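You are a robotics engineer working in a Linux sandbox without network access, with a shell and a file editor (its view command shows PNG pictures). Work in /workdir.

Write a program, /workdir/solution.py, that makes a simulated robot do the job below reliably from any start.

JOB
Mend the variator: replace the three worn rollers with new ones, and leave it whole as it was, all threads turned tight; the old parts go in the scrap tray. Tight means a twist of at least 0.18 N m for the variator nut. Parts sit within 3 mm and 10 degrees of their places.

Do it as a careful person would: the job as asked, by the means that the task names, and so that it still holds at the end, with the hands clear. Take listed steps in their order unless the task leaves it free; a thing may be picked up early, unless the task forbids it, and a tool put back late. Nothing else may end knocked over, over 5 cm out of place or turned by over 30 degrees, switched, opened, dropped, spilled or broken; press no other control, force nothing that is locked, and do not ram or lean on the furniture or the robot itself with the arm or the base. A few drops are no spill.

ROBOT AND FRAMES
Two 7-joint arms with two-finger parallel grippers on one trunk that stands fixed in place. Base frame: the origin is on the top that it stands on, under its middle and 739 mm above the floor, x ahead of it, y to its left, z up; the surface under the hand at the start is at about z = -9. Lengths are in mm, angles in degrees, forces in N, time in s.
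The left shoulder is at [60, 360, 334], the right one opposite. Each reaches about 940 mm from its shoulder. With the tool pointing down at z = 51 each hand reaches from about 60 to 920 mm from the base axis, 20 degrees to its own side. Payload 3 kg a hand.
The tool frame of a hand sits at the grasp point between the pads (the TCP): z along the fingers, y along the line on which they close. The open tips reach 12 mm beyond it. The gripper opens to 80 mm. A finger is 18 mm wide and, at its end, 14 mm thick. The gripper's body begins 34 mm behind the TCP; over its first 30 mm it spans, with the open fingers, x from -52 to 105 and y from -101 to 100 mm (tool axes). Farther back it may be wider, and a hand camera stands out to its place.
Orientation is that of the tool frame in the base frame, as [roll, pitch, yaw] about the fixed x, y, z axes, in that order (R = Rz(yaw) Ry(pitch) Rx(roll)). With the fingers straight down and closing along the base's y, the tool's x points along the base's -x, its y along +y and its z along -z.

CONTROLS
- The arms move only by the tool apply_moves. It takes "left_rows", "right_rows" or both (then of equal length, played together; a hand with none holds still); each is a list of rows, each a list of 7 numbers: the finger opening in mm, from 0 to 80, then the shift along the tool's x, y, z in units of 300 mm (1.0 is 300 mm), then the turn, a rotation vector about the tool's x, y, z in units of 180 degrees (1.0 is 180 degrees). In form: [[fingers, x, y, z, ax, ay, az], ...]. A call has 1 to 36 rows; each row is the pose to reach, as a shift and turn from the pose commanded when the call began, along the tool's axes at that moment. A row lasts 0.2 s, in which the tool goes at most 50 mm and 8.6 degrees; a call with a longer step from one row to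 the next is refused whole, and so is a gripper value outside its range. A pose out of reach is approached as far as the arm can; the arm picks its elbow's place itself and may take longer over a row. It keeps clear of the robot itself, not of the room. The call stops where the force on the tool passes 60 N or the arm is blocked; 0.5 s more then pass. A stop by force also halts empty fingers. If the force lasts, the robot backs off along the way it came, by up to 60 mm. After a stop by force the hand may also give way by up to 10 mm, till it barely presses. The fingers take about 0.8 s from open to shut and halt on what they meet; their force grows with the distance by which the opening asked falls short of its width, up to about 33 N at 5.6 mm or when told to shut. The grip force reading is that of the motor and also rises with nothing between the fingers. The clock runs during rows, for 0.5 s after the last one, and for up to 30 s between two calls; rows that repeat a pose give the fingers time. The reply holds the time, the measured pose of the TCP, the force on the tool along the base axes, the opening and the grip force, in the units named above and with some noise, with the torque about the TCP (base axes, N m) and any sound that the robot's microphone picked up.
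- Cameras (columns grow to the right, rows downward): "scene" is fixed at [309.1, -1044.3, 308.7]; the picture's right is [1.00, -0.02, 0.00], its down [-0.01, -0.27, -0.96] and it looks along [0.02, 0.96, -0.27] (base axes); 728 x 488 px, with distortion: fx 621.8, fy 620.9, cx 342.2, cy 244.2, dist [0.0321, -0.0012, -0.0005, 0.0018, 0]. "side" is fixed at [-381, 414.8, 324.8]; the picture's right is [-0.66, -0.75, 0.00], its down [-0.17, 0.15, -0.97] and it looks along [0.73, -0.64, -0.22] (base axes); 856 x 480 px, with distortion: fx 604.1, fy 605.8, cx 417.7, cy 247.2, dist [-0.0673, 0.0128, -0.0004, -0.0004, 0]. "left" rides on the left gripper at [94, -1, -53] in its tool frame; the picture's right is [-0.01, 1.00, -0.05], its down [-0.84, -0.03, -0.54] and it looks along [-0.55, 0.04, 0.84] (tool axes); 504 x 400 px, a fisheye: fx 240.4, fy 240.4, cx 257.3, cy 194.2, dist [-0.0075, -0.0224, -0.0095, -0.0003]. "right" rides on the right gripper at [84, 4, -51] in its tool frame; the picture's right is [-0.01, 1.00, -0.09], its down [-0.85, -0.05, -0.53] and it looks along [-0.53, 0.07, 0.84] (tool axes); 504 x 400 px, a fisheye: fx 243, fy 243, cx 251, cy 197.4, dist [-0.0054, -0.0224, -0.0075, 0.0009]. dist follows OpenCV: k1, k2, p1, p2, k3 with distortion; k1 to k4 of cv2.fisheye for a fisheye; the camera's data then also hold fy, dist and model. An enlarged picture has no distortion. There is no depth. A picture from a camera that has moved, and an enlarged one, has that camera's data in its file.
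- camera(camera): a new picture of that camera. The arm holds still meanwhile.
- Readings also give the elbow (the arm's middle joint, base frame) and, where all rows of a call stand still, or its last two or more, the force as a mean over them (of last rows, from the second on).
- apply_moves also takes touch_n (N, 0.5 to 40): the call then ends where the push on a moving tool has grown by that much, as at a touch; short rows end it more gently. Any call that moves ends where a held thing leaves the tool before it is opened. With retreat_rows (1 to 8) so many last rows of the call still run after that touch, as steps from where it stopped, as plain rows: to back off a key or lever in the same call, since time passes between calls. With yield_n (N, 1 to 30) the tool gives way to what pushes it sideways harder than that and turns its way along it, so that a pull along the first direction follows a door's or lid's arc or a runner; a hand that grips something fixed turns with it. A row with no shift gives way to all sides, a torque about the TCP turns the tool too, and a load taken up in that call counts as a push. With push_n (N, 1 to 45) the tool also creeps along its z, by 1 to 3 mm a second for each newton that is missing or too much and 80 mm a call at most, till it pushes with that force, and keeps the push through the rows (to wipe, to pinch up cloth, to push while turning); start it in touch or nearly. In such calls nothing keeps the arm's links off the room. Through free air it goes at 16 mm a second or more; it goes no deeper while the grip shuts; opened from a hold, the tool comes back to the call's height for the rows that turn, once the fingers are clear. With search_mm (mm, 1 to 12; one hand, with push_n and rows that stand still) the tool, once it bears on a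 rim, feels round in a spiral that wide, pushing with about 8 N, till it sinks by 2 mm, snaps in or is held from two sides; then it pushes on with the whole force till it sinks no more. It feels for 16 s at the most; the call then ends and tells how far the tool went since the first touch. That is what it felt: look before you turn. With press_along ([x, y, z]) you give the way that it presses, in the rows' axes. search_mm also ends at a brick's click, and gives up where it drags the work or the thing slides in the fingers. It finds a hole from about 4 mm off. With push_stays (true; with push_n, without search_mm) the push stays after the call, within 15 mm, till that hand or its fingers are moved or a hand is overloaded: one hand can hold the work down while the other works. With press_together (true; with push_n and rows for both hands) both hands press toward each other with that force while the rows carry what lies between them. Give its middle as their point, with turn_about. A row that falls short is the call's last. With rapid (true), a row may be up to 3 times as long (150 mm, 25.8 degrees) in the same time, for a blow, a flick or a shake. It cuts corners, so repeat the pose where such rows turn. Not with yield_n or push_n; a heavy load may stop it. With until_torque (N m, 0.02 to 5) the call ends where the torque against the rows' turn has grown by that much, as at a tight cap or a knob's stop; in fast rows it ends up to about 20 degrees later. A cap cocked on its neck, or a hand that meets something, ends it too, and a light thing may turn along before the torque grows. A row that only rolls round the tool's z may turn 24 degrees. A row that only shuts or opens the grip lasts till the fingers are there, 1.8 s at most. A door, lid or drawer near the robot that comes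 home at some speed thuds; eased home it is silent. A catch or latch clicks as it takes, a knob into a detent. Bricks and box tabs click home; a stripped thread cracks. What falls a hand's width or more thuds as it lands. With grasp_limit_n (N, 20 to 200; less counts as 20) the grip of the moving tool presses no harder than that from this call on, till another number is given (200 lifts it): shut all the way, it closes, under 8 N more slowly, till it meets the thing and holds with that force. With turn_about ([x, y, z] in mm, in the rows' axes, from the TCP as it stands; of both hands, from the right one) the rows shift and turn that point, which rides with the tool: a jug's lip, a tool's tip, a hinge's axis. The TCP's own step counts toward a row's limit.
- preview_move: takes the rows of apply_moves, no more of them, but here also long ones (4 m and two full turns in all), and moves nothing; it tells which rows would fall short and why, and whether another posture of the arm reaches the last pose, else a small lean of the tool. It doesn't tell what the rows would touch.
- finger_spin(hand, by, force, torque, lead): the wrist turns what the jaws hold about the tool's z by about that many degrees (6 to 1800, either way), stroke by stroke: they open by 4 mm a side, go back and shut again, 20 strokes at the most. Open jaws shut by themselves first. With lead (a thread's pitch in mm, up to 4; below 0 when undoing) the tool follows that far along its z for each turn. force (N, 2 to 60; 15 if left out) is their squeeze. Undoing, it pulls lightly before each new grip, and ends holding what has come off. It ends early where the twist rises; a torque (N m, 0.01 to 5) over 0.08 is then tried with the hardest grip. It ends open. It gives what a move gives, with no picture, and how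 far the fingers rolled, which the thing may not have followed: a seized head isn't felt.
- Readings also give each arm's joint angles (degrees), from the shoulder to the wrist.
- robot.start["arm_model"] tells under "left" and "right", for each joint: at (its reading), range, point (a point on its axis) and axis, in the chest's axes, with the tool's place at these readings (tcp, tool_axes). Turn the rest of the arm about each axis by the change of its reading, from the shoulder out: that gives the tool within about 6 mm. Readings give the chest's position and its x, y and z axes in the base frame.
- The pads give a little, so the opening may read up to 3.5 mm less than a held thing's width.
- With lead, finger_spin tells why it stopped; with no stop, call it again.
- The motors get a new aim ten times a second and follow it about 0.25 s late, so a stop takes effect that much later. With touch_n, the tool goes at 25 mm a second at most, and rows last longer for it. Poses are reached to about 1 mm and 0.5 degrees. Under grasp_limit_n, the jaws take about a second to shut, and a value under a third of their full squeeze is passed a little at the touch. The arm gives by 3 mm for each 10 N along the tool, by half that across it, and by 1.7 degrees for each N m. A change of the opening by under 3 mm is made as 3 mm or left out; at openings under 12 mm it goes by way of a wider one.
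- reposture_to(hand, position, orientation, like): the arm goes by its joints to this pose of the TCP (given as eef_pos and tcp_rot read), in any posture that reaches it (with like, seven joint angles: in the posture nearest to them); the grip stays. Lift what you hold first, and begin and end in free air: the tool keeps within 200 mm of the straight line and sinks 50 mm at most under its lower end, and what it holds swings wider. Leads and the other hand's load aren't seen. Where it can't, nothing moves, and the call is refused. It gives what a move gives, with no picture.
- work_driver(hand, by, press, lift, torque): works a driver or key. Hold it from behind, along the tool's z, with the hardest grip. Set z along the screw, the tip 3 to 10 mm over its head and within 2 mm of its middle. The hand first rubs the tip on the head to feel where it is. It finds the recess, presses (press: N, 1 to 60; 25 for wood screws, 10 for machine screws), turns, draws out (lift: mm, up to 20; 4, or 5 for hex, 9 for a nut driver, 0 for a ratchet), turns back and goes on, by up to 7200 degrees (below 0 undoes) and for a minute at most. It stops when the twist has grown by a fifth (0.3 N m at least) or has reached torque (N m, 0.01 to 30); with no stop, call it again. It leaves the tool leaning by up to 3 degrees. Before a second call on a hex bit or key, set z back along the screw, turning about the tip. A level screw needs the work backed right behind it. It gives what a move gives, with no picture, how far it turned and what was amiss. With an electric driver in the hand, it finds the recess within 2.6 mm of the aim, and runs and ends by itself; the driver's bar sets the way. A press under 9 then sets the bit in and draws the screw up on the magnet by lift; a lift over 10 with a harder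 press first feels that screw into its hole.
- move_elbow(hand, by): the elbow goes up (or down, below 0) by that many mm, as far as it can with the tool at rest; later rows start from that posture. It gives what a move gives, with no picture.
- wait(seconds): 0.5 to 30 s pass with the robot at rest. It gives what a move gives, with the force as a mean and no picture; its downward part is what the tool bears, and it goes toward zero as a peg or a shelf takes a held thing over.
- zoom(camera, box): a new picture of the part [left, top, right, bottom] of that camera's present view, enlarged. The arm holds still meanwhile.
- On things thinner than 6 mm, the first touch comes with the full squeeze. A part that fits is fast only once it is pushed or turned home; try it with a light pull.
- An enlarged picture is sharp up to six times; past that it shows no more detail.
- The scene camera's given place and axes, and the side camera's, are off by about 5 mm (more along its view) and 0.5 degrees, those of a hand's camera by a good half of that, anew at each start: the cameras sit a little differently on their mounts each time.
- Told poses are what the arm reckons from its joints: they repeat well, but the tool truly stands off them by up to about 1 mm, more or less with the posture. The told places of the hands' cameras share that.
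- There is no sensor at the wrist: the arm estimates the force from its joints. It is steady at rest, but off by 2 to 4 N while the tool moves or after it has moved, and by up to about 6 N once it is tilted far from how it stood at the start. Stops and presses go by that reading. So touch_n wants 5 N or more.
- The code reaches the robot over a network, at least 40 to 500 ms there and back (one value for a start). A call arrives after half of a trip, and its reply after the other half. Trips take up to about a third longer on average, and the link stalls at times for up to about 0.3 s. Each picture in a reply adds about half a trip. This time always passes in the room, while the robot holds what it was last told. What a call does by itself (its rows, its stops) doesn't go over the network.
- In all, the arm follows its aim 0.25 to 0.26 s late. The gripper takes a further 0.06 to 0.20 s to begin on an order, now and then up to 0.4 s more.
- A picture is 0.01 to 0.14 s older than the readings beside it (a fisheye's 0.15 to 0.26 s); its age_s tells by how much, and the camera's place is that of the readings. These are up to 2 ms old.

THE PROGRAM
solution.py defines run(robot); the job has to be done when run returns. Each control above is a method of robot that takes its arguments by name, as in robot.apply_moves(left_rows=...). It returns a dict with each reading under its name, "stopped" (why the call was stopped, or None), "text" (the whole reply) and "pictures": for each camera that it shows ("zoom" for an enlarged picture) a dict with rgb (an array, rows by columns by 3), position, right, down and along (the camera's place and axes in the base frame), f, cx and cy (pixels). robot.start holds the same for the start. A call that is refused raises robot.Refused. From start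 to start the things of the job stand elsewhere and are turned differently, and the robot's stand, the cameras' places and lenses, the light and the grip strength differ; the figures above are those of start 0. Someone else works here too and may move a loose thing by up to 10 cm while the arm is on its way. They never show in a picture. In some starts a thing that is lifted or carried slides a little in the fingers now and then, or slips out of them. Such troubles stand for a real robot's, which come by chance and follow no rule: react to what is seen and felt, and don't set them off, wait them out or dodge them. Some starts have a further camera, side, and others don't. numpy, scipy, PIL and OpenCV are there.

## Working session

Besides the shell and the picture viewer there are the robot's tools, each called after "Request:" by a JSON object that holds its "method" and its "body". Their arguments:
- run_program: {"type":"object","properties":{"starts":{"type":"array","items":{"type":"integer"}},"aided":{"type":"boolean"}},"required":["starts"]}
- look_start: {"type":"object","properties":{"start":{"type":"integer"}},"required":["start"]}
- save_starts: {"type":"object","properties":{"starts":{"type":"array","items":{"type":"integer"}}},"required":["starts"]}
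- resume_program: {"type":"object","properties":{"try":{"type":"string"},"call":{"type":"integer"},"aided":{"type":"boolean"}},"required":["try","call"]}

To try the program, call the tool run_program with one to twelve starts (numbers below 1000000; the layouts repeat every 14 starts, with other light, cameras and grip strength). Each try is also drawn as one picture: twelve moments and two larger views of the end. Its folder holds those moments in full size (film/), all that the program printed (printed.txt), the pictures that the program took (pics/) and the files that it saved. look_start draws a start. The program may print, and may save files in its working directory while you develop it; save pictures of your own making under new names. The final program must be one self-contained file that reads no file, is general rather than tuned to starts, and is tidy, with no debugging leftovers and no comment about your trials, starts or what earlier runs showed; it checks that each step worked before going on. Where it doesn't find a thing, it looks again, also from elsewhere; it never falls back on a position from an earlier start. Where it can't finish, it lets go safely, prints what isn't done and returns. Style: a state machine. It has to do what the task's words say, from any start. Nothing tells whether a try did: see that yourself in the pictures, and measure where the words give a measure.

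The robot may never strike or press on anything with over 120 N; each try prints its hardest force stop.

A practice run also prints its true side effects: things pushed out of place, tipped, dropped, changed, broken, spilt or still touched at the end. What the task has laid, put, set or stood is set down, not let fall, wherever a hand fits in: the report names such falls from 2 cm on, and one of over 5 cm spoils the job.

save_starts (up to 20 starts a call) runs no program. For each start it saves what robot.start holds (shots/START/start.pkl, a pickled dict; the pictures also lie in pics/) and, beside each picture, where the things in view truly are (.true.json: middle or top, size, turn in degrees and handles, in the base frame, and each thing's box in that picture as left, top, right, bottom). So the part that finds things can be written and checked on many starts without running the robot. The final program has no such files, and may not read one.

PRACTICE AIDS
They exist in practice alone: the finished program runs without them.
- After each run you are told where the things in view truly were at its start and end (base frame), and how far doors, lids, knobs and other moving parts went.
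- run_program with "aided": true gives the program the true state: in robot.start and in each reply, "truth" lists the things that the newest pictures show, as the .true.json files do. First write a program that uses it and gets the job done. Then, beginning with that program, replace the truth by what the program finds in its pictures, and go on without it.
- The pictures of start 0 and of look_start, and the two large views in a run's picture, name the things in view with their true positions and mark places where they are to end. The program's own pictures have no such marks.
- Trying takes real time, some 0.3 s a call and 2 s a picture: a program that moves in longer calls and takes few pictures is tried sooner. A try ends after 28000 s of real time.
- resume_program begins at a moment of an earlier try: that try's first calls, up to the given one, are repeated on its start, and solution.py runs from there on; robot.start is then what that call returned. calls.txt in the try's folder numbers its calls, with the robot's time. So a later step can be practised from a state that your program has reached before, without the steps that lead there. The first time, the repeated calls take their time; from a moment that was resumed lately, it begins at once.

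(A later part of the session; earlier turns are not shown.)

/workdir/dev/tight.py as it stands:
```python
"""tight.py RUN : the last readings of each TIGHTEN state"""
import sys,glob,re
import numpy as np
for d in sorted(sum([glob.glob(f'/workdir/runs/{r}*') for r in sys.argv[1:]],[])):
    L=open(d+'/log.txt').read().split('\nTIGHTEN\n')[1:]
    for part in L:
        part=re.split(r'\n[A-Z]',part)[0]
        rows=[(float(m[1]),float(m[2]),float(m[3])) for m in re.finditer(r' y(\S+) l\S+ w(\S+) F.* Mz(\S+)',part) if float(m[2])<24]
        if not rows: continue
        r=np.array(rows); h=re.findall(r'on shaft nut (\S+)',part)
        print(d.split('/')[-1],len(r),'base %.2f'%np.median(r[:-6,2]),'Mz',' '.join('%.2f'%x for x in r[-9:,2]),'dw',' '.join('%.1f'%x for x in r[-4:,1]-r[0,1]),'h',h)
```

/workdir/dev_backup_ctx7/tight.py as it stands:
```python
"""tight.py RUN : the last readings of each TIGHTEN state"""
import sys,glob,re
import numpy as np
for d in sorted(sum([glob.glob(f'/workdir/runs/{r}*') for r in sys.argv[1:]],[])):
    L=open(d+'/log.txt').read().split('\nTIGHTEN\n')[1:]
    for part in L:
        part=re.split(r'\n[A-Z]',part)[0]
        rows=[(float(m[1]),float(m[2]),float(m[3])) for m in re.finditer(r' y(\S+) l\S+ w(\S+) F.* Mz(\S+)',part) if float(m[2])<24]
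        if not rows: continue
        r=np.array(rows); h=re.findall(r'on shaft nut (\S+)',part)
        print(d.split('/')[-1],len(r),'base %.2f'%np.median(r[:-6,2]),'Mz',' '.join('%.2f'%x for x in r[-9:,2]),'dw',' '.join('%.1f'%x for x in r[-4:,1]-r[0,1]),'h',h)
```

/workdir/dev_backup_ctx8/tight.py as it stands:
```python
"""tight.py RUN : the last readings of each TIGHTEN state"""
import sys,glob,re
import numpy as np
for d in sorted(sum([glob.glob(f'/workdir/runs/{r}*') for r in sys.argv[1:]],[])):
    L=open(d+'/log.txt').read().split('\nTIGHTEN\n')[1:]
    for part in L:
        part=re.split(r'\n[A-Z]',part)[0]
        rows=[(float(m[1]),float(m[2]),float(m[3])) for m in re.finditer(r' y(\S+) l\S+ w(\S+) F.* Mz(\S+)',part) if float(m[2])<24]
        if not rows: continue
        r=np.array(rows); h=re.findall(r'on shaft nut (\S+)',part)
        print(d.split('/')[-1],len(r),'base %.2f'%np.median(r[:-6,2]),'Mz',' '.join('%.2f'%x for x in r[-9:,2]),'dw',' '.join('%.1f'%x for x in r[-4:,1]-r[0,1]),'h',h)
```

Request:
{"method": "run_program", "body": {"starts": [125,126,127,128,129,130,131,132,133,134,135,136], "aided": true}}

```text
start 125: the program ran to its end; ended at 967 s after 538 calls; force stops 0; side effects: none; picture: runs/032_start125/film.png
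truly, at the start (base frame, mm): variator pulley middle [368.0, -235.0, 42.0], turned -79.0 degrees; cream roller middle [212.0, 188.0, 15.0], turned -154.0 degrees; cream roller middle [362.0, -205.0, 40.0], turned 101.0 degrees; cream roller middle [243.0, 132.0, 15.0], turned -161.0 degrees; cream roller middle [213.0, 221.0, 15.0], turned -161.0 degrees; ramp plate middle [368.0, -235.0, 55.0], turned -79.0 degrees; starter gear middle [368.0, -235.0, 67.0], turned -79.0 degrees; thick washer middle [368.0, -235.0, 74.0], turned -79.0 degrees; variator nut middle [368.0, -235.0, 82.0], turned -123.0 degrees; worn roller middle [338.0, -225.0, 40.0], turned 161.0 degrees; scrap tray top [405.0, -405.0, 1.0], turned -87.0 degrees; variator leaflet middle [639.0, -66.0, 123.0], turned -74.0 degrees; scrap tray middle [405.0, -405.0, 14.0], turned -87.0 degrees; red towel middle [645.0, -427.0, 18.0], its own corners [[658.0, -426.0, -2.0], [532.0, -391.0, 1.0], [624.0, -501.0, 1.0], [716.0, -427.0, -2.0]], 20% lying open; black rag middle [492.0, 210.0, 14.0], its own corners [[541.0, 259.0, 10.0], [497.0, 241.0, -2.0], [526.0, 222.0, 21.0], [540.0, 209.0, -2.0]], 23% lying open
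truly, at the end (base frame, mm): variator pulley middle [377.0, -217.0, 42.0], turned -83.0 degrees; cream roller middle [381.0, -248.0, 41.0], turned -83.0 degrees; cream roller middle [405.0, -229.0, 41.0], turned -23.0 degrees; cream roller middle [349.0, -205.0, 41.0], turned -23.0 degrees; cream roller middle [373.0, -187.0, 41.0], turned 97.0 degrees; cream roller middle [401.0, -199.0, 41.0], turned -143.0 degrees; cream roller middle [352.0, -236.0, 41.0], turned 38.0 degrees; ramp plate middle [377.0, -218.0, 55.0], turned -83.0 degrees; starter gear middle [377.0, -218.0, 67.0], turned -83.0 degrees; thick washer middle [377.0, -218.0, 74.0], turned -84.0 degrees; variator nut middle [377.0, -217.0, 80.0], turned -121.0 degrees; worn roller middle [392.0, -457.0, 11.0], turned 114.0 degrees; worn roller middle [405.0, -407.0, 11.0], turned 114.0 degrees; worn roller middle [402.0, -371.0, 11.0], turned 114.0 degrees; scrap tray top [405.0, -407.0, 1.0], turned -87.0 degrees; variator leaflet middle [639.0, -66.0, 123.0], turned -74.0 degrees
Done: the variator is mended.

start 126: the program ran to its end; ended at 813 s after 547 calls; force stops 0; side effects: none; picture: runs/032_start126/film.png
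truly, at the start (base frame, mm): variator pulley middle [221.0, -129.0, 37.0], turned -48.0 degrees; cream roller middle [242.0, -152.0, 35.0], turned -48.0 degrees; cream roller middle [243.0, 121.0, 9.0], turned -177.0 degrees; cream roller middle [227.0, 211.0, 9.0], turned -3.0 degrees; cream roller middle [228.0, 159.0, 9.0], turned -160.0 degrees; ramp plate middle [221.0, -129.0, 50.0], turned -48.0 degrees; starter gear middle [221.0, -129.0, 63.0], turned -48.0 degrees; thick washer middle [221.0, -129.0, 69.0], turned -48.0 degrees; variator nut middle [221.0, -129.0, 76.0], turned -48.0 degrees; scrap tray top [370.0, -458.0, -6.0], turned -103.0 degrees; variator leaflet middle [610.0, -95.0, 118.0], turned -78.0 degrees; red towel middle [646.0, -456.0, 11.0], its own corners [[659.0, -456.0, -8.0], [536.0, -414.0, -6.0], [621.0, -529.0, -5.0], [717.0, -460.0, -9.0]], 20% lying open; scrap tray middle [370.0, -458.0, 7.0], turned -103.0 degrees; black rag middle [530.0, 188.0, 8.0], its own corners [[580.0, 234.0, 3.0], [536.0, 219.0, -9.0], [564.0, 198.0, 15.0], [577.0, 185.0, -9.0]], 23% lying open; blue roller board middle [329.0, 138.0, 0.0], turned -76.0 degrees
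truly, at the end (base frame, mm): variator pulley middle [224.0, -127.0, 37.0], turned -47.0 degrees; cream roller middle [246.0, -150.0, 35.0], turned -47.0 degrees; cream roller middle [256.0, -119.0, 35.0], turned -167.0 degrees; cream roller middle [234.0, -96.0, 35.0], turned 73.0 degrees; cream roller middle [215.0, -157.0, 35.0], turned -107.0 degrees; cream roller middle [193.0, -134.0, 35.0], turned -167.0 degrees; cream roller middle [203.0, -103.0, 35.0], turned -47.0 degrees; ramp plate middle [224.0, -126.0, 50.0], turned -48.0 degrees; starter gear middle [224.0, -127.0, 63.0], turned -51.0 degrees; thick washer middle [225.0, -127.0, 69.0], turned -62.0 degrees; variator nut middle [224.0, -127.0, 76.0], turned 69.0 degrees; worn roller middle [355.0, -466.0, 4.0], turned 111.0 degrees; worn roller middle [421.0, -435.0, 4.0], turned -33.0 degrees; worn roller middle [386.0, -435.0, 4.0], turned 111.0 degrees; scrap tray top [370.0, -460.0, -6.0], turned -103.0 degrees; variator leaflet middle [610.0, -95.0, 118.0], turned -78.0 degrees
Done: the variator is mended.

start 127: the program ran to its end; ended at 795 s after 543 calls; force stops 0; side effects: none; picture: runs/032_start127/film.png
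truly, at the start (base frame, mm): variator pulley middle [376.0, -170.0, 39.0], turned -26.0 degrees; cream roller middle [191.0, 128.0, 11.0], turned -161.0 degrees; cream roller middle [196.0, 174.0, 11.0], turned -170.0 degrees; cream roller middle [208.0, 76.0, 11.0], turned -162.0 degrees; ramp plate middle [376.0, -170.0, 51.0], turned -26.0 degrees; starter gear middle [376.0, -170.0, 64.0], turned -26.0 degrees; thick washer middle [376.0, -170.0, 70.0], turned -26.0 degrees; variator nut middle [376.0, -170.0, 77.0], turned -26.0 degrees; scrap tray top [379.0, -419.0, -2.0], turned -98.0 degrees; variator leaflet middle [591.0, -102.0, 136.0], turned -80.0 degrees; scrap tray middle [379.0, -419.0, 12.0], turned -98.0 degrees; black rag middle [485.0, 193.0, 11.0], its own corners [[533.0, 243.0, 6.0], [490.0, 225.0, -6.0], [519.0, 206.0, 18.0], [533.0, 193.0, -6.0]], 23% lying open; red towel middle [636.0, -443.0, 14.0], its own corners [[649.0, -442.0, -5.0], [524.0, -407.0, -3.0], [615.0, -517.0, -2.0], [708.0, -443.0, -5.0]], 20% lying open; blue roller board middle [278.0, 119.0, 3.0], turned -72.0 degrees
truly, at the end (base frame, mm): variator pulley middle [376.0, -170.0, 39.0], turned -26.0 degrees; cream roller middle [404.0, -184.0, 37.0], turned -25.0 degrees; cream roller middle [349.0, -157.0, 37.0], turned -27.0 degrees; cream roller middle [374.0, -139.0, 37.0], turned 94.0 degrees; cream roller middle [351.0, -188.0, 37.0], turned 34.0 degrees; cream roller middle [402.0, -153.0, 37.0], turned -146.0 degrees; cream roller middle [378.0, -201.0, 37.0], turned -86.0 degrees; ramp plate middle [376.0, -170.0, 51.0], turned -27.0 degrees; starter gear middle [376.0, -170.0, 64.0], turned -27.0 degrees; thick washer middle [376.0, -170.0,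 70.0], turned -27.0 degrees; variator nut middle [376.0, -170.0, 77.0], turned -43.0 degrees; worn roller middle [357.0, -424.0, 8.0], turned 112.0 degrees; worn roller middle [384.0, -386.0, 8.0], turned 112.0 degrees; worn roller middle [403.0, -436.0, 8.0], turned 112.0 degrees; scrap tray top [379.0, -420.0, -2.0], turned -98.0 degrees; variator leaflet middle [591.0, -102.0, 136.0], turned -80.0 degrees
Done: the variator is mended.

start 128: the program ran to its end; ended at 918 s after 577 calls; force stops 0; side effects: none; picture: runs/032_start128/film.png
truly, at the start (base frame, mm): variator pulley middle [303.0, -273.0, 37.0], turned -140.0 degrees; cream roller middle [247.0, 66.0, 10.0], turned -173.0 degrees; cream roller middle [249.0, 37.0, 10.0], turned -163.0 degrees; cream roller middle [242.0, 112.0, 10.0], turned -173.0 degrees; ramp plate middle [303.0, -273.0, 50.0], turned -140.0 degrees; starter gear middle [303.0, -273.0, 62.0], turned -140.0 degrees; thick washer middle [303.0, -273.0, 69.0], turned -140.0 degrees; variator nut middle [303.0, -273.0, 75.0], turned -140.0 degrees; scrap tray top [380.0, -498.0, -4.0], turned -93.0 degrees; scrap tray middle [380.0, -498.0, 9.0], turned -93.0 degrees; variator leaflet middle [586.0, -221.0, 134.0], turned -86.0 degrees; black rag middle [564.0, 69.0, 10.0], its own corners [[620.0, 109.0, 5.0], [574.0, 100.0, -7.0], [599.0, 75.0, 17.0], [611.0, 60.0, -7.0]], 23% lying open; red towel middle [595.0, -585.0, 13.0], its own corners [[608.0, -586.0, -6.0], [491.0, -529.0, -4.0], [561.0, -654.0, -3.0], [665.0, -597.0, -7.0]], 20% lying open; blue roller board middle [329.0, 47.0, 2.0], turned -83.0 degrees; blue work t-shirt middle [490.0, 302.0, 36.0], its own corners (two of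 the hem, then the upper outer ends) [[479.0, 396.0, -4.0], [508.0, 293.0, -6.0], [359.0, 379.0, 5.0], [547.0, 372.0, -6.0]], the middle of its top edge [461.0, 191.0, -3.0], 12% lying open
truly, at the end (base frame, mm): variator pulley middle [305.0, -280.0, 37.0], turned -141.0 degrees; cream roller middle [282.0, -300.0, 36.0], turned -141.0 degrees; cream roller middle [276.0, -270.0, 36.0], turned -21.0 degrees; cream roller middle [334.0, -291.0, 36.0], turned -21.0 degrees; cream roller middle [329.0, -261.0, 36.0], turned 39.0 degrees; cream roller middle [300.0, -250.0, 36.0], turned 99.0 degrees; cream roller middle [311.0, -311.0, 36.0], turned 99.0 degrees; ramp plate middle [305.0, -280.0, 50.0], turned -141.0 degrees; starter gear middle [305.0, -281.0, 62.0], turned -146.0 degrees; thick washer middle [305.0, -281.0, 69.0], turned -152.0 degrees; variator nut middle [305.0, -280.0, 75.0], turned 76.0 degrees; worn roller middle [358.0, -465.0, 24.0], turned 110.0 degrees; worn roller middle [365.0, -482.0, 6.0], turned 110.0 degrees; worn roller middle [358.0, -464.0, 6.0], turned 110.0 degrees; scrap tray top [380.0, -499.0, -4.0], turned -92.0 degrees; blue roller board middle [330.0, 48.0, 2.0], turned -83.0 degrees
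Done: the variator is mended.

start 129: the program ran to its end; ended at 904 s after 590 calls; force stops 0; side effects: none; picture: runs/032_start129/film.png
truly, at the start (base frame, mm): variator pulley middle [310.0, -182.0, 44.0], turned -120.0 degrees; cream roller middle [217.0, 185.0, 15.0], turned -162.0 degrees; cream roller middle [201.0, 215.0, 15.0], turned -177.0 degrees; cream roller middle [205.0, 116.0, 15.0], turned -177.0 degrees; ramp plate middle [310.0, -182.0, 57.0], turned -120.0 degrees; starter gear middle [310.0, -182.0, 70.0], turned -120.0 degrees; thick washer middle [310.0, -182.0, 77.0], turned -120.0 degrees; variator nut middle [310.0, -182.0, 84.0], turned -120.0 degrees; worn roller middle [326.0, -153.0, 42.0], turned 60.0 degrees; scrap tray top [384.0, -371.0, 1.0], turned -70.0 degrees; variator leaflet middle [592.0, -64.0, 131.0], turned -84.0 degrees; scrap tray middle [384.0, -371.0, 15.0], turned -70.0 degrees; black rag middle [498.0, 202.0, 13.0], its own corners [[549.0, 250.0, 9.0], [504.0, 234.0, -3.0], [532.0, 213.0, 20.0], [546.0, 200.0, -3.0]], 23% lying open; red towel middle [618.0, -441.0, 17.0], its own corners [[632.0, -440.0, -3.0], [508.0, -400.0, 0.0], [594.0, -514.0, 1.0], [690.0, -444.0, -3.0]], 20% lying open; blue roller board middle [288.0, 139.0, 6.0], turned -87.0 degrees
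truly, at the end (base frame, mm): variator pulley middle [311.0, -184.0, 44.0], turned -120.0 degrees; cream roller middle [295.0, -212.0, 42.0], turned -120.0 degrees; cream roller middle [278.0, -184.0, 42.0], turned 0.0 degrees; cream roller middle [343.0, -184.0, 42.0], turned 0.0 degrees; cream roller middle [327.0, -156.0, 42.0], turned -120.0 degrees; cream roller middle [295.0, -156.0, 42.0], turned 120.0 degrees; cream roller middle [327.0, -213.0, 42.0], turned 120.0 degrees; ramp plate middle [311.0, -185.0, 57.0], turned -120.0 degrees; starter gear middle [311.0, -184.0, 70.0], turned -121.0 degrees; thick washer middle [311.0, -184.0, 77.0], turned -122.0 degrees; variator nut middle [311.0, -184.0, 84.0], turned -105.0 degrees; worn roller middle [397.0, -418.0, 11.0], turned 114.0 degrees; worn roller middle [383.0, -380.0, 11.0], turned 114.0 degrees; worn roller middle [369.0, -343.0, 11.0], turned 114.0 degrees; scrap tray top [384.0, -372.0, 1.0], turned -70.0 degrees; scrap tray middle [384.0, -372.0, 15.0], turned -70.0 degrees
Done: the variator is mended.

start 130: the program ran to its end; ended at 1022 s after 582 calls; force stops 0; side effects: none; picture: runs/032_start130/film.png
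truly, at the start (base frame, mm): variator pulley middle [358.0, -187.0, 39.0], turned -60.0 degrees; cream roller middle [168.0, 120.0, 11.0], turned -170.0 degrees; cream roller middle [172.0, 155.0, 11.0], turned -170.0 degrees; cream roller middle [189.0, 59.0, 11.0], turned -170.0 degrees; ramp plate middle [358.0, -187.0, 52.0], turned -60.0 degrees; starter gear middle [358.0, -187.0, 64.0], turned -60.0 degrees; thick washer middle [358.0, -187.0, 71.0], turned -60.0 degrees; variator nut middle [358.0, -187.0, 81.0], turned -147.0 degrees; scrap tray top [390.0, -472.0, -4.0], turned -53.0 degrees; variator leaflet middle [586.0, -125.0, 130.0], turned -79.0 degrees; scrap tray middle [390.0, -472.0, 10.0], turned -53.0 degrees; red towel middle [621.0, -460.0, 13.0], its own corners [[634.0, -459.0, -7.0], [508.0, -428.0, -4.0], [603.0, -535.0, -4.0], [693.0, -457.0, -7.0]], 20% lying open; black rag middle [450.0, 172.0, 9.0], its own corners [[497.0, 223.0, 5.0], [453.0, 204.0, -7.0], [483.0, 185.0, 16.0], [498.0, 173.0, -7.0]], 23% lying open; blue roller board middle [267.0, 93.0, 2.0], turned -80.0 degrees
truly, at the end (base frame, mm): variator pulley middle [358.0, -187.0, 39.0], turned -60.0 degrees; cream roller middle [342.0, -160.0, 37.0], turned -60.0 degrees; cream roller middle [326.0, -187.0, 37.0], turned 0.0 degrees; cream roller middle [374.0, -160.0, 37.0], turned -120.0 degrees; ramp plate middle [358.0, -187.0, 52.0], turned -61.0 degrees; starter gear middle [358.0, -187.0, 64.0], turned -136.0 degrees; thick washer middle [358.0, -187.0, 71.0], turned -65.0 degrees; variator nut middle [358.0, -187.0, 78.0], turned 94.0 degrees; worn roller middle [348.0, -461.0, 6.0], turned 115.0 degrees; worn roller middle [389.0, -448.0, 6.0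], turned 112.0 degrees; worn roller middle [382.0, -430.0, 6.0], turned 112.0 degrees; scrap tray top [391.0, -475.0, -4.0], turned -53.0 degrees; variator leaflet middle [586.0, -125.0, 130.0], turned -79.0 degrees; blue roller board middle [267.0, 93.0, 2.0], turned -80.0 degrees; scrap tray middle [391.0, -475.0, 10.0], turned -53.0 degrees; black rag middle [450.0, 172.0, 9.0], its own corners [[497.0, 223.0, 5.0], [453.0, 204.0, -7.0], [483.0, 185.0, 16.0], [498.0, 173.0, -7.0]], 23% lying open
Done: the variator is mended.

start 131: the program ran to its end; ended at 831 s after 569 calls; force stops 0; side effects: none; picture: runs/032_start131/film.png
truly, at the start (base frame, mm): variator pulley middle [342.0, -175.0, 44.0], turned -77.0 degrees; cream roller middle [350.0, -207.0, 42.0], turned -77.0 degrees; cream roller middle [197.0, 239.0, 16.0], turned -171.0 degrees; cream roller middle [205.0, 190.0, 16.0], turned 5.0 degrees; cream roller middle [213.0, 142.0, 16.0], turned -173.0 degrees; cream roller middle [318.0, -197.0, 42.0], turned -137.0 degrees; ramp plate middle [342.0, -175.0, 58.0], turned -77.0 degrees; starter gear middle [342.0, -175.0, 71.0], turned -77.0 degrees; thick washer middle [342.0, -175.0, 78.0], turned -77.0 degrees; variator nut middle [342.0, -175.0, 85.0], turned -77.0 degrees; scrap tray top [441.0, -347.0, 1.0], turned -74.0 degrees; variator leaflet middle [631.0, -64.0, 139.0], turned -84.0 degrees; scrap tray middle [441.0, -347.0, 13.0], turned -74.0 degrees; red towel middle [666.0, -385.0, 17.0], its own corners [[679.0, -384.0, -2.0], [555.0, -345.0, 0.0], [642.0, -458.0, 1.0], [737.0, -387.0, -2.0]], 20% lying open
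truly, at the end (base frame, mm): variator pulley middle [348.0, -168.0, 44.0], turned -78.0 degrees; cream roller middle [355.0, -200.0, 43.0], turned -78.0 degrees; cream roller middle [318.0, -158.0, 43.0], turned -19.0 degrees; cream roller middle [373.0, -146.0, 43.0], turned 42.0 degrees; cream roller middle [380.0, -179.0, 43.0], turned 162.0 degrees; cream roller middle [324.0, -190.0, 43.0], turned -138.0 degrees; ramp plate middle [349.0, -168.0, 58.0], turned -78.0 degrees; starter gear middle [348.0, -168.0, 71.0], turned -49.0 degrees; thick washer middle [348.0, -168.0, 78.0], turned -79.0 degrees; variator nut middle [348.0, -168.0, 85.0], turned 84.0 degrees; worn roller middle [441.0, -355.0, 11.0], turned 119.0 degrees; worn roller middle [429.0, -317.0, 11.0], turned 118.0 degrees; worn roller middle [433.0, -398.0, 11.0], turned 119.0 degrees; scrap tray top [442.0, -349.0, 1.0], turned -74.0 degrees; scrap tray middle [442.0, -349.0, 13.0], turned -74.0 degrees; variator leaflet middle [631.0, -64.0, 139.0], turned -84.0 degrees
Done: the variator is mended.

start 132: the program ran to its end; ended at 289 s after 166 calls; force stops 0; side effects: none; picture: runs/032_start132/film.png
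truly, at the start (base frame, mm): variator pulley middle [221.0, -147.0, 38.0], turned -124.0 degrees; cream roller middle [203.0, -174.0, 36.0], turned -124.0 degrees; cream roller middle [231.0, 233.0, 10.0], turned -160.0 degrees; cream roller middle [243.0, 273.0, 10.0], turned -177.0 degrees; cream roller middle [254.0, 162.0, 10.0], turned 176.0 degrees; ramp plate middle [221.0, -147.0, 51.0], turned -124.0 degrees; starter gear middle [221.0, -147.0, 64.0], turned -124.0 degrees; thick washer middle [221.0, -147.0, 70.0], turned -124.0 degrees; variator nut middle [221.0, -147.0, 80.0], turned 135.0 degrees; worn roller middle [235.0, -176.0, 36.0], turned -64.0 degrees; scrap tray top [386.0, -321.0, -5.0], turned -85.0 degrees; variator leaflet middle [616.0, -42.0, 128.0], turned -89.0 degrees; red towel middle [607.0, -418.0, 12.0], its own corners [[620.0, -418.0, -8.0], [499.0, -371.0, -5.0], [579.0, -489.0, -4.0], [678.0, -425.0, -8.0]], 20% lying open; scrap tray middle [386.0, -321.0, 9.0], turned -85.0 degrees; black rag middle [522.0, 231.0, 8.0], its own corners [[575.0, 275.0, 4.0], [529.0, 262.0, -8.0], [556.0, 240.0, 16.0], [569.0, 226.0, -8.0]], 23% lying open; blue roller board middle [334.0, 199.0, 1.0], turned -84.0 degrees
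truly, at the end (base frame, mm): variator pulley middle [269.0, -86.0, 38.0], turned -123.0 degrees; cream roller middle [252.0, -113.0, 36.0], turned -123.0 degrees; cream roller middle [231.0, 233.0, 10.0], turned -160.0 degrees; cream roller middle [243.0, 273.0, 10.0], turned -177.0 degrees; cream roller middle [254.0, 162.0, 10.0], turned 176.0 degrees; ramp plate middle [269.0, -86.0, 51.0], turned -123.0 degrees; starter gear middle [277.0, 122.0, 5.0], turned -142.0 degrees; thick washer middle [194.0, 65.0, -6.0], turned -104.0 degrees; variator nut middle [194.0, 24.0, -4.0], turned -160.0 degrees; worn roller middle [284.0, -115.0, 36.0], turned -63.0 degrees; scrap tray top [386.0, -321.0, -5.0], turned -85.0 degrees; blue roller board middle [334.0, 199.0, 1.0], turned -84.0 degrees; black rag middle [522.0, 231.0, 8.0], its own corners [[575.0, 275.0, 4.0], [529.0, 262.0, -8.0], [556.0, 240.0, 16.0], [569.0, 226.0, -8.0]], 23% lying open; variator leaflet middle [616.0, -42.0, 128.0], turned -89.0 degrees; blue work t-shirt middle [429.0, 457.0, 35.0], its own corners (two of the hem, then the upper outer ends) [[411.0, 550.0, -5.0], [448.0, 449.0, -7.0], [292.0, 523.0, 3.0], [480.0, 532.0, -7.0]], the middle of its top edge [410.0, 344.0, -4.0], 12% lying open
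Not done: the worn rollers are not all in the scrap tray; the new rollers are not all in their seats; not back on the shaft: gear, washer, nut; the nut is not tightened.

start 133: the program ran to its end; ended at 271 s after 188 calls; force stops 0; side effects: none; picture: runs/032_start133/film.png
truly, at the start (base frame, mm): variator pulley middle [217.0, -245.0, 40.0], turned -72.0 degrees; cream roller middle [200.0, 210.0, 13.0], turned -175.0 degrees; cream roller middle [210.0, 148.0, 13.0], turned 177.0 degrees; cream roller middle [208.0, 117.0, 13.0], turned -174.0 degrees; cream roller middle [196.0, -268.0, 38.0], turned -132.0 degrees; ramp plate middle [217.0, -245.0, 52.0], turned -72.0 degrees; starter gear middle [217.0, -245.0, 65.0], turned -72.0 degrees; thick washer middle [217.0, -245.0, 71.0], turned -72.0 degrees; variator nut middle [217.0, -245.0, 78.0], turned -72.0 degrees; worn roller middle [226.0, -274.0, 38.0], turned -72.0 degrees; scrap tray top [404.0, -445.0, -1.0], turned -87.0 degrees; variator leaflet middle [606.0, -99.0, 136.0], turned -85.0 degrees; scrap tray middle [404.0, -445.0, 13.0], turned -87.0 degrees; black rag middle [510.0, 200.0, 12.0], its own corners [[558.0, 250.0, 7.0], [515.0, 232.0, -4.0], [544.0, 213.0, 19.0], [558.0, 200.0, -4.0]], 23% lying open; blue roller board middle [286.0, 143.0, 4.0], turned -85.0 degrees; red towel middle [666.0, -436.0, 15.0], its own corners [[679.0, -435.0, -4.0], [553.0, -401.0, -2.0], [645.0, -510.0, -1.0], [737.0, -435.0, -4.0]], 20% lying open
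truly, at the end (base frame, mm): variator pulley middle [217.0, -245.0, 40.0], turned -72.0 degrees; cream roller middle [200.0, 210.0, 13.0], turned -175.0 degrees; cream roller middle [210.0, 148.0, 13.0], turned 177.0 degrees; cream roller middle [208.0, 117.0, 13.0], turned -174.0 degrees; cream roller middle [196.0, -268.0, 38.0], turned -132.0 degrees; ramp plate middle [217.0, -245.0, 52.0], turned -72.0 degrees; starter gear middle [217.0, -245.0, 65.0], turned -72.0 degrees; thick washer middle [217.0, -245.0, 71.0], turned -72.0 degrees; variator nut middle [217.0, -245.0, 78.0], turned -72.0 degrees; worn roller middle [226.0, -274.0, 38.0], turned -72.0 degrees; scrap tray top [404.0, -445.0, -1.0], turned -87.0 degrees; variator leaflet middle [606.0, -99.0, 136.0], turned -85.0 degrees; scrap tray middle [404.0, -445.0, 13.0], turned -87.0 degrees; blue roller board middle [286.0, 143.0, 4.0], turned -85.0 degrees
Not done: the worn rollers are not all in the scrap tray; the new rollers are not all in their seats; the nut is not tightened.

start 134: the program ran to its end; ended at 1033 s after 684 calls; force stops 0; side effects: none; picture: runs/032_start134/film.png
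truly, at the start (base frame, mm): variator pulley middle [326.0, -196.0, 43.0], turned -60.0 degrees; cream roller middle [167.0, 126.0, 16.0], turned -175.0 degrees; cream roller middle [180.0, 178.0, 16.0], turned -174.0 degrees; cream roller middle [168.0, 95.0, 16.0], turned -162.0 degrees; ramp plate middle [326.0, -196.0, 56.0], turned -60.0 degrees; starter gear middle [326.0, -196.0, 68.0], turned -60.0 degrees; thick washer middle [326.0, -196.0, 74.0], turned -60.0 degrees; variator nut middle [326.0, -196.0, 81.0], turned -60.0 degrees; scrap tray top [292.0, -402.0, 3.0], turned -108.0 degrees; red towel middle [580.0, -494.0, 19.0], its own corners [[593.0, -495.0, 0.0], [472.0, -447.0, 2.0], [551.0, -566.0, 3.0], [651.0, -502.0, 0.0]], 20% lying open; variator leaflet middle [580.0, -157.0, 139.0], turned -83.0 degrees; scrap tray middle [292.0, -402.0, 18.0], turned -108.0 degrees; black rag middle [498.0, 155.0, 16.0], its own corners [[551.0, 199.0, 11.0], [505.0, 186.0, -1.0], [532.0, 164.0, 23.0], [545.0, 149.0, -1.0]], 23% lying open
truly, at the end (base frame, mm): variator pulley middle [327.0, -196.0, 43.0], turned -60.0 degrees; cream roller middle [312.0, -223.0, 41.0], turned 60.0 degrees; cream roller middle [358.0, -196.0, 41.0], turned -180.0 degrees; cream roller middle [312.0, -170.0, 42.0], turned -60.0 degrees; ramp plate middle [327.0, -196.0, 56.0], turned -60.0 degrees; starter gear middle [327.0, -196.0, 68.0], turned -61.0 degrees; thick washer middle [327.0, -196.0, 74.0], turned -164.0 degrees; variator nut middle [327.0, -196.0, 81.0], turned 46.0 degrees; worn roller middle [273.0, -444.0, 13.0], turned 107.0 degrees; worn roller middle [286.0, -412.0, 13.0], turned 106.0 degrees; worn roller middle [301.0, -372.0, 13.0],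 turned 106.0 degrees; scrap tray top [289.0, -405.0, 3.0], turned -108.0 degrees; variator leaflet middle [580.0, -157.0, 139.0], turned -83.0 degrees; scrap tray middle [289.0, -405.0, 18.0], turned -108.0 degrees; blue roller board middle [269.0, 113.0, 8.0], turned -84.0 degrees; black rag middle [498.0, 155.0, 16.0], its own corners [[551.0, 199.0, 11.0], [505.0, 186.0, -1.0], [532.0, 164.0, 23.0], [545.0, 149.0, -1.0]], 23% lying open
Done: the variator is mended.

start 135: the program ran to its end; ended at 1040 s after 655 calls; force stops 0; side effects: none; picture: runs/032_start135/film.png
truly, at the start (base frame, mm): variator pulley middle [188.0, -124.0, 39.0], turned -43.0 degrees; cream roller middle [247.0, 219.0, 12.0], turned -171.0 degrees; cream roller middle [239.0, 267.0, 12.0], turned -171.0 degrees; cream roller middle [254.0, 172.0, 12.0], turned -171.0 degrees; ramp plate middle [188.0, -124.0, 53.0], turned -43.0 degrees; starter gear middle [188.0, -124.0, 65.0], turned -43.0 degrees; thick washer middle [188.0, -124.0, 72.0], turned -43.0 degrees; variator nut middle [188.0, -124.0, 79.0], turned 46.0 degrees; scrap tray top [337.0, -337.0, -3.0], turned -99.0 degrees; black rag middle [531.0, 229.0, 10.0], its own corners [[586.0, 271.0, 6.0], [541.0, 260.0, -6.0], [566.0, 237.0, 17.0], [578.0, 221.0, -6.0]], 23% lying open; variator leaflet middle [632.0, -96.0, 129.0], turned -87.0 degrees; scrap tray middle [337.0, -337.0, 10.0], turned -99.0 degrees; blue roller board middle [332.0, 204.0, 3.0], turned -81.0 degrees; red towel middle [583.0, -423.0, 14.0], its own corners [[596.0, -424.0, -6.0], [477.0, -370.0, -3.0], [551.0, -493.0, -3.0], [653.0, -434.0, -6.0]], 20% lying open; blue work t-shirt middle [450.0, 460.0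, 37.0], its own corners (two of the hem, then the upper outer ends) [[437.0, 553.0, -4.0], [469.0, 451.0, -5.0], [317.0, 533.0, 5.0], [506.0, 532.0, -6.0]], the middle of its top edge [425.0, 348.0, -2.0], 12% lying open
truly, at the end (base frame, mm): variator pulley middle [193.0, -122.0, 39.0], turned -42.0 degrees; cream roller middle [169.0, -101.0, 38.0], turned -42.0 degrees; cream roller middle [199.0, -91.0, 38.0], turned 78.0 degrees; cream roller middle [186.0, -153.0, 38.0], turned 78.0 degrees; cream roller middle [223.0, -112.0, 38.0], turned -162.0 degrees; ramp plate middle [193.0, -122.0, 53.0], turned -43.0 degrees; starter gear middle [193.0, -122.0, 65.0], turned -44.0 degrees; thick washer middle [193.0, -122.0, 72.0], turned -28.0 degrees; variator nut middle [193.0, -122.0, 79.0], turned 175.0 degrees; worn roller middle [332.0, -382.0, 7.0], turned 111.0 degrees; worn roller middle [337.0, -341.0, 7.0], turned 112.0 degrees; worn roller middle [344.0, -301.0, 7.0], turned 112.0 degrees; scrap tray top [337.0, -338.0, -3.0], turned -99.0 degrees; scrap tray middle [337.0, -338.0, 10.0], turned -99.0 degrees; variator leaflet middle [632.0, -96.0, 129.0], turned -87.0 degrees; blue roller board middle [332.0, 204.0, 3.0], turned -81.0 degrees
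Done: the variator is mended.

start 136: the program ran to its end; ended at 896 s after 593 calls; force stops 0; side effects: none; picture: runs/032_start136/film.png
truly, at the start (base frame, mm): variator pulley middle [354.0, -174.0, 42.0], turned -92.0 degrees; cream roller middle [353.0, -205.0, 41.0], turned -92.0 degrees; cream roller middle [148.0, 78.0, 16.0], turned -168.0 degrees; cream roller middle [113.0, 121.0, 16.0], turned -155.0 degrees; cream roller middle [161.0, 33.0, 16.0], turned -164.0 degrees; ramp plate middle [354.0, -174.0, 55.0], turned -92.0 degrees; starter gear middle [354.0, -174.0, 67.0], turned -92.0 degrees; thick washer middle [354.0, -174.0, 74.0], turned -92.0 degrees; variator nut middle [354.0, -174.0, 84.0], turned -149.0 degrees; scrap tray top [390.0, -431.0, 2.0], turned -55.0 degrees; scrap tray middle [390.0, -431.0, 17.0], turned -55.0 degrees; red towel middle [639.0, -493.0, 18.0], its own corners [[653.0, -491.0, -1.0], [526.0, -461.0, 1.0], [621.0, -567.0, 2.0], [711.0, -490.0, -1.0]], 20% lying open; variator leaflet middle [624.0, -130.0, 135.0], turned -75.0 degrees; black rag middle [467.0, 138.0, 15.0], its own corners [[513.0, 189.0, 10.0], [470.0, 171.0, -2.0], [500.0, 152.0, 22.0], [515.0, 139.0, -2.0]], 23% lying open; blue roller board middle [232.0, 73.0, 7.0], turned -74.0 degrees
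truly, at the end (base frame, mm): variator pulley middle [356.0, -178.0, 42.0], turned -94.0 degrees; cream roller middle [358.0, -147.0, 41.0], turned -94.0 degrees; cream roller middle [328.0, -191.0, 41.0], turned -154.0 degrees; cream roller middle [381.0, -196.0, 41.0], turned 146.0 degrees; ramp plate middle [356.0, -178.0, 55.0], turned -95.0 degrees; starter gear middle [356.0, -178.0, 67.0], turned -80.0 degrees; thick washer middle [356.0, -178.0, 74.0], turned -96.0 degrees; variator nut middle [356.0, -178.0, 81.0], turned -5.0 degrees; worn roller middle [408.0, -429.0, 12.0], turned 112.0 degrees; worn roller middle [365.0, -409.0, 12.0], turned 113.0 degrees; worn roller middle [372.0, -457.0, 12.0], turned 113.0 degrees; scrap tray top [391.0, -432.0, 2.0], turned -55.0 degrees; variator leaflet middle [624.0, -130.0, 135.0], turned -75.0 degrees; blue roller board middle [232.0, 73.0, 7.0], turned -74.0 degrees; scrap tray middle [391.0, -432.0, 17.0], turned -55.0 degrees; black rag middle [467.0, 138.0, 15.0], its own corners [[513.0, 189.0, 10.0], [470.0, 171.0, -2.0], [500.0, 152.0, 22.0], [515.0, 139.0, -2.0]], 23% lying open
Done: the variator is mended.
```

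```bash
cd /workdir; python3 dev/st.py 032 | cut -c1-700; python3 dev/tight.py 032 | cut -c1-200
```

```text
== 125 slid m OPEN 3X 3S 3P N [538 Done: va]
== 126 slid m OPEN 3X 3S 3P N slid [547 Done: va]
== 127 m OPEN 3X 3S 3P N [543 Done: va]
== 128 slid m OPEN 3X hunt fetc seat insp fetc lay fetc seat insp fetc seat insp 3P N slid [577 Done: va]
== 129 slid m OPEN 3X hunt fetc seat insp fetc lay fetc seat insp fetc seat insp 3P N slid [590 Done: va]
== 130 m OPEN 3X hunt fetc seat insp fetc lay fetc seat insp fetc seat insp fetc put fetc [375 FETCH: gear N.A.] hunt fetc put fetc put N [582 Done: va]
== 131 slid m OPEN 3X 3S fetc put fetc put [374 PUT_ON: left arm was held up] [375 The gear was dropped.] hunt fetc put fetc put N [569 Done: va]
== 132 slid m undo lay take lay take lay take [151 TAKE_OFF: left arm was held up] [153 RECOVER: left arm was held up] [155 RECOVER: left arm was held up] +++[163 LEAVE: left arm was held up] [165 LEAVE: left arm was held up] +[166 Not done]
== 133 slid [13 SLIDE_NEAR: left arm was held up] slid [47 SLIDE_NEAR: left arm does not reach [ 212. -246.  130.]] slid [81 SLIDE_NEAR: left arm does not reach [ 212. -246.  130.]] +++[188 Not done]
== 134 slid m OPEN 3X hunt fetc seat insp fetc lay fetc seat insp fetc seat insp fetc put fetc [401 FETCH: fingers missed gear] fetc [408 FETCH: gear N.A.] hunt fetc put fetc put N [637 TIGHTEN: nut is not tight yet] tigh slid [684 Done: va]
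== 135 slid m OPEN 3X 3S fetc put [359 PUT_ON: plate does not go into its place] put fetc put fetc [433 FETCH: fingers missed washer] fetc [443 FETCH: washer N.A.] hunt fetc put N [612 TIGHTEN: nut is not tight yet] tigh slid [655 Done: va]
== 136 m OPEN 3X 3S fetc put fetc [350 FETCH: fingers missed gear] fetc [357 FETCH: gear N.A.] hunt fetc put fetc put N [593 Done: va]
032_start125 25 base 0.02 Mz 0.00 0.07 0.06 0.17 0.25 0.40 0.45 0.56 0.10 dw 0.0 0.0 0.0 0.0 h ['0.38', '0.01']
032_start126 27 base -0.02 Mz 0.12 0.09 -0.04 0.07 0.20 0.26 0.26 0.46 0.05 dw 0.0 0.0 0.0 0.0 h ['0.81', '0.15']
032_start127 41 base 0.18 Mz 0.25 0.16 0.34 0.43 0.53 0.44 0.55 0.49 0.49 dw 0.0 0.0 0.5 0.5 h ['0.78', '0.29']
032_start128 29 base 0.04 Mz 0.01 0.12 -0.01 0.01 -0.01 0.23 0.48 0.50 0.30 dw 0.0 0.0 0.2 0.2 h ['1.12', '0.19']
032_start129 23 base 0.07 Mz 0.14 0.05 0.11 0.08 0.17 0.29 0.48 0.59 0.17 dw 0.0 0.0 0.0 0.0 h ['0.89', '-0.02']
032_start130 20 base 0.10 Mz 0.09 0.15 0.14 0.25 0.28 0.48 0.51 0.68 0.63 dw 0.0 0.0 0.0 0.0 h ['0.86', '0.13']
032_start131 32 base 0.12 Mz 0.10 0.11 0.10 0.18 0.26 0.44 0.41 0.70 0.07 dw 0.0 0.0 0.0 0.0 h ['0.69', '0.23']
032_start134 43 base 0.12 Mz 0.14 0.06 -0.08 0.03 0.10 0.12 0.15 0.23 0.14 dw 0.2 0.2 0.2 0.2 h ['1.71', '0.33']
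032_start134 12 base 0.20 Mz 0.16 0.19 0.31 0.34 0.41 0.62 0.49 0.61 0.26 dw 0.2 0.2 0.2 0.2 h ['0.47', '0.16']
032_start135 43 base 0.12 Mz 0.04 0.03 0.23 0.08 0.12 0.25 0.30 0.21 0.25 dw 0.0 0.0 0.0 0.0 h ['0.71', '0.31']
032_start135 6 base nan Mz 0.10 0.36 0.41 0.50 0.94 0.76 dw 0.0 0.0 0.2 0.2 h ['-0.22', '0.28']
032_start136 43 base -0.02 Mz -0.10 0.03 -0.01 0.08 0.24 0.36 0.27 0.52 0.06 dw 0.0 0.0 0.0 0.0 h ['0.77', '-0.1']
numpy/_core/fromnumeric.py:3860: RuntimeWarning: Mean of empty slice.
  return _methods._mean(a, axis=axis, dtype=dtype,
numpy/_core/_methods.py:144: RuntimeWarning: invalid value encountered in scalar divide
  ret = ret.dtype.type(ret / rcount)
```

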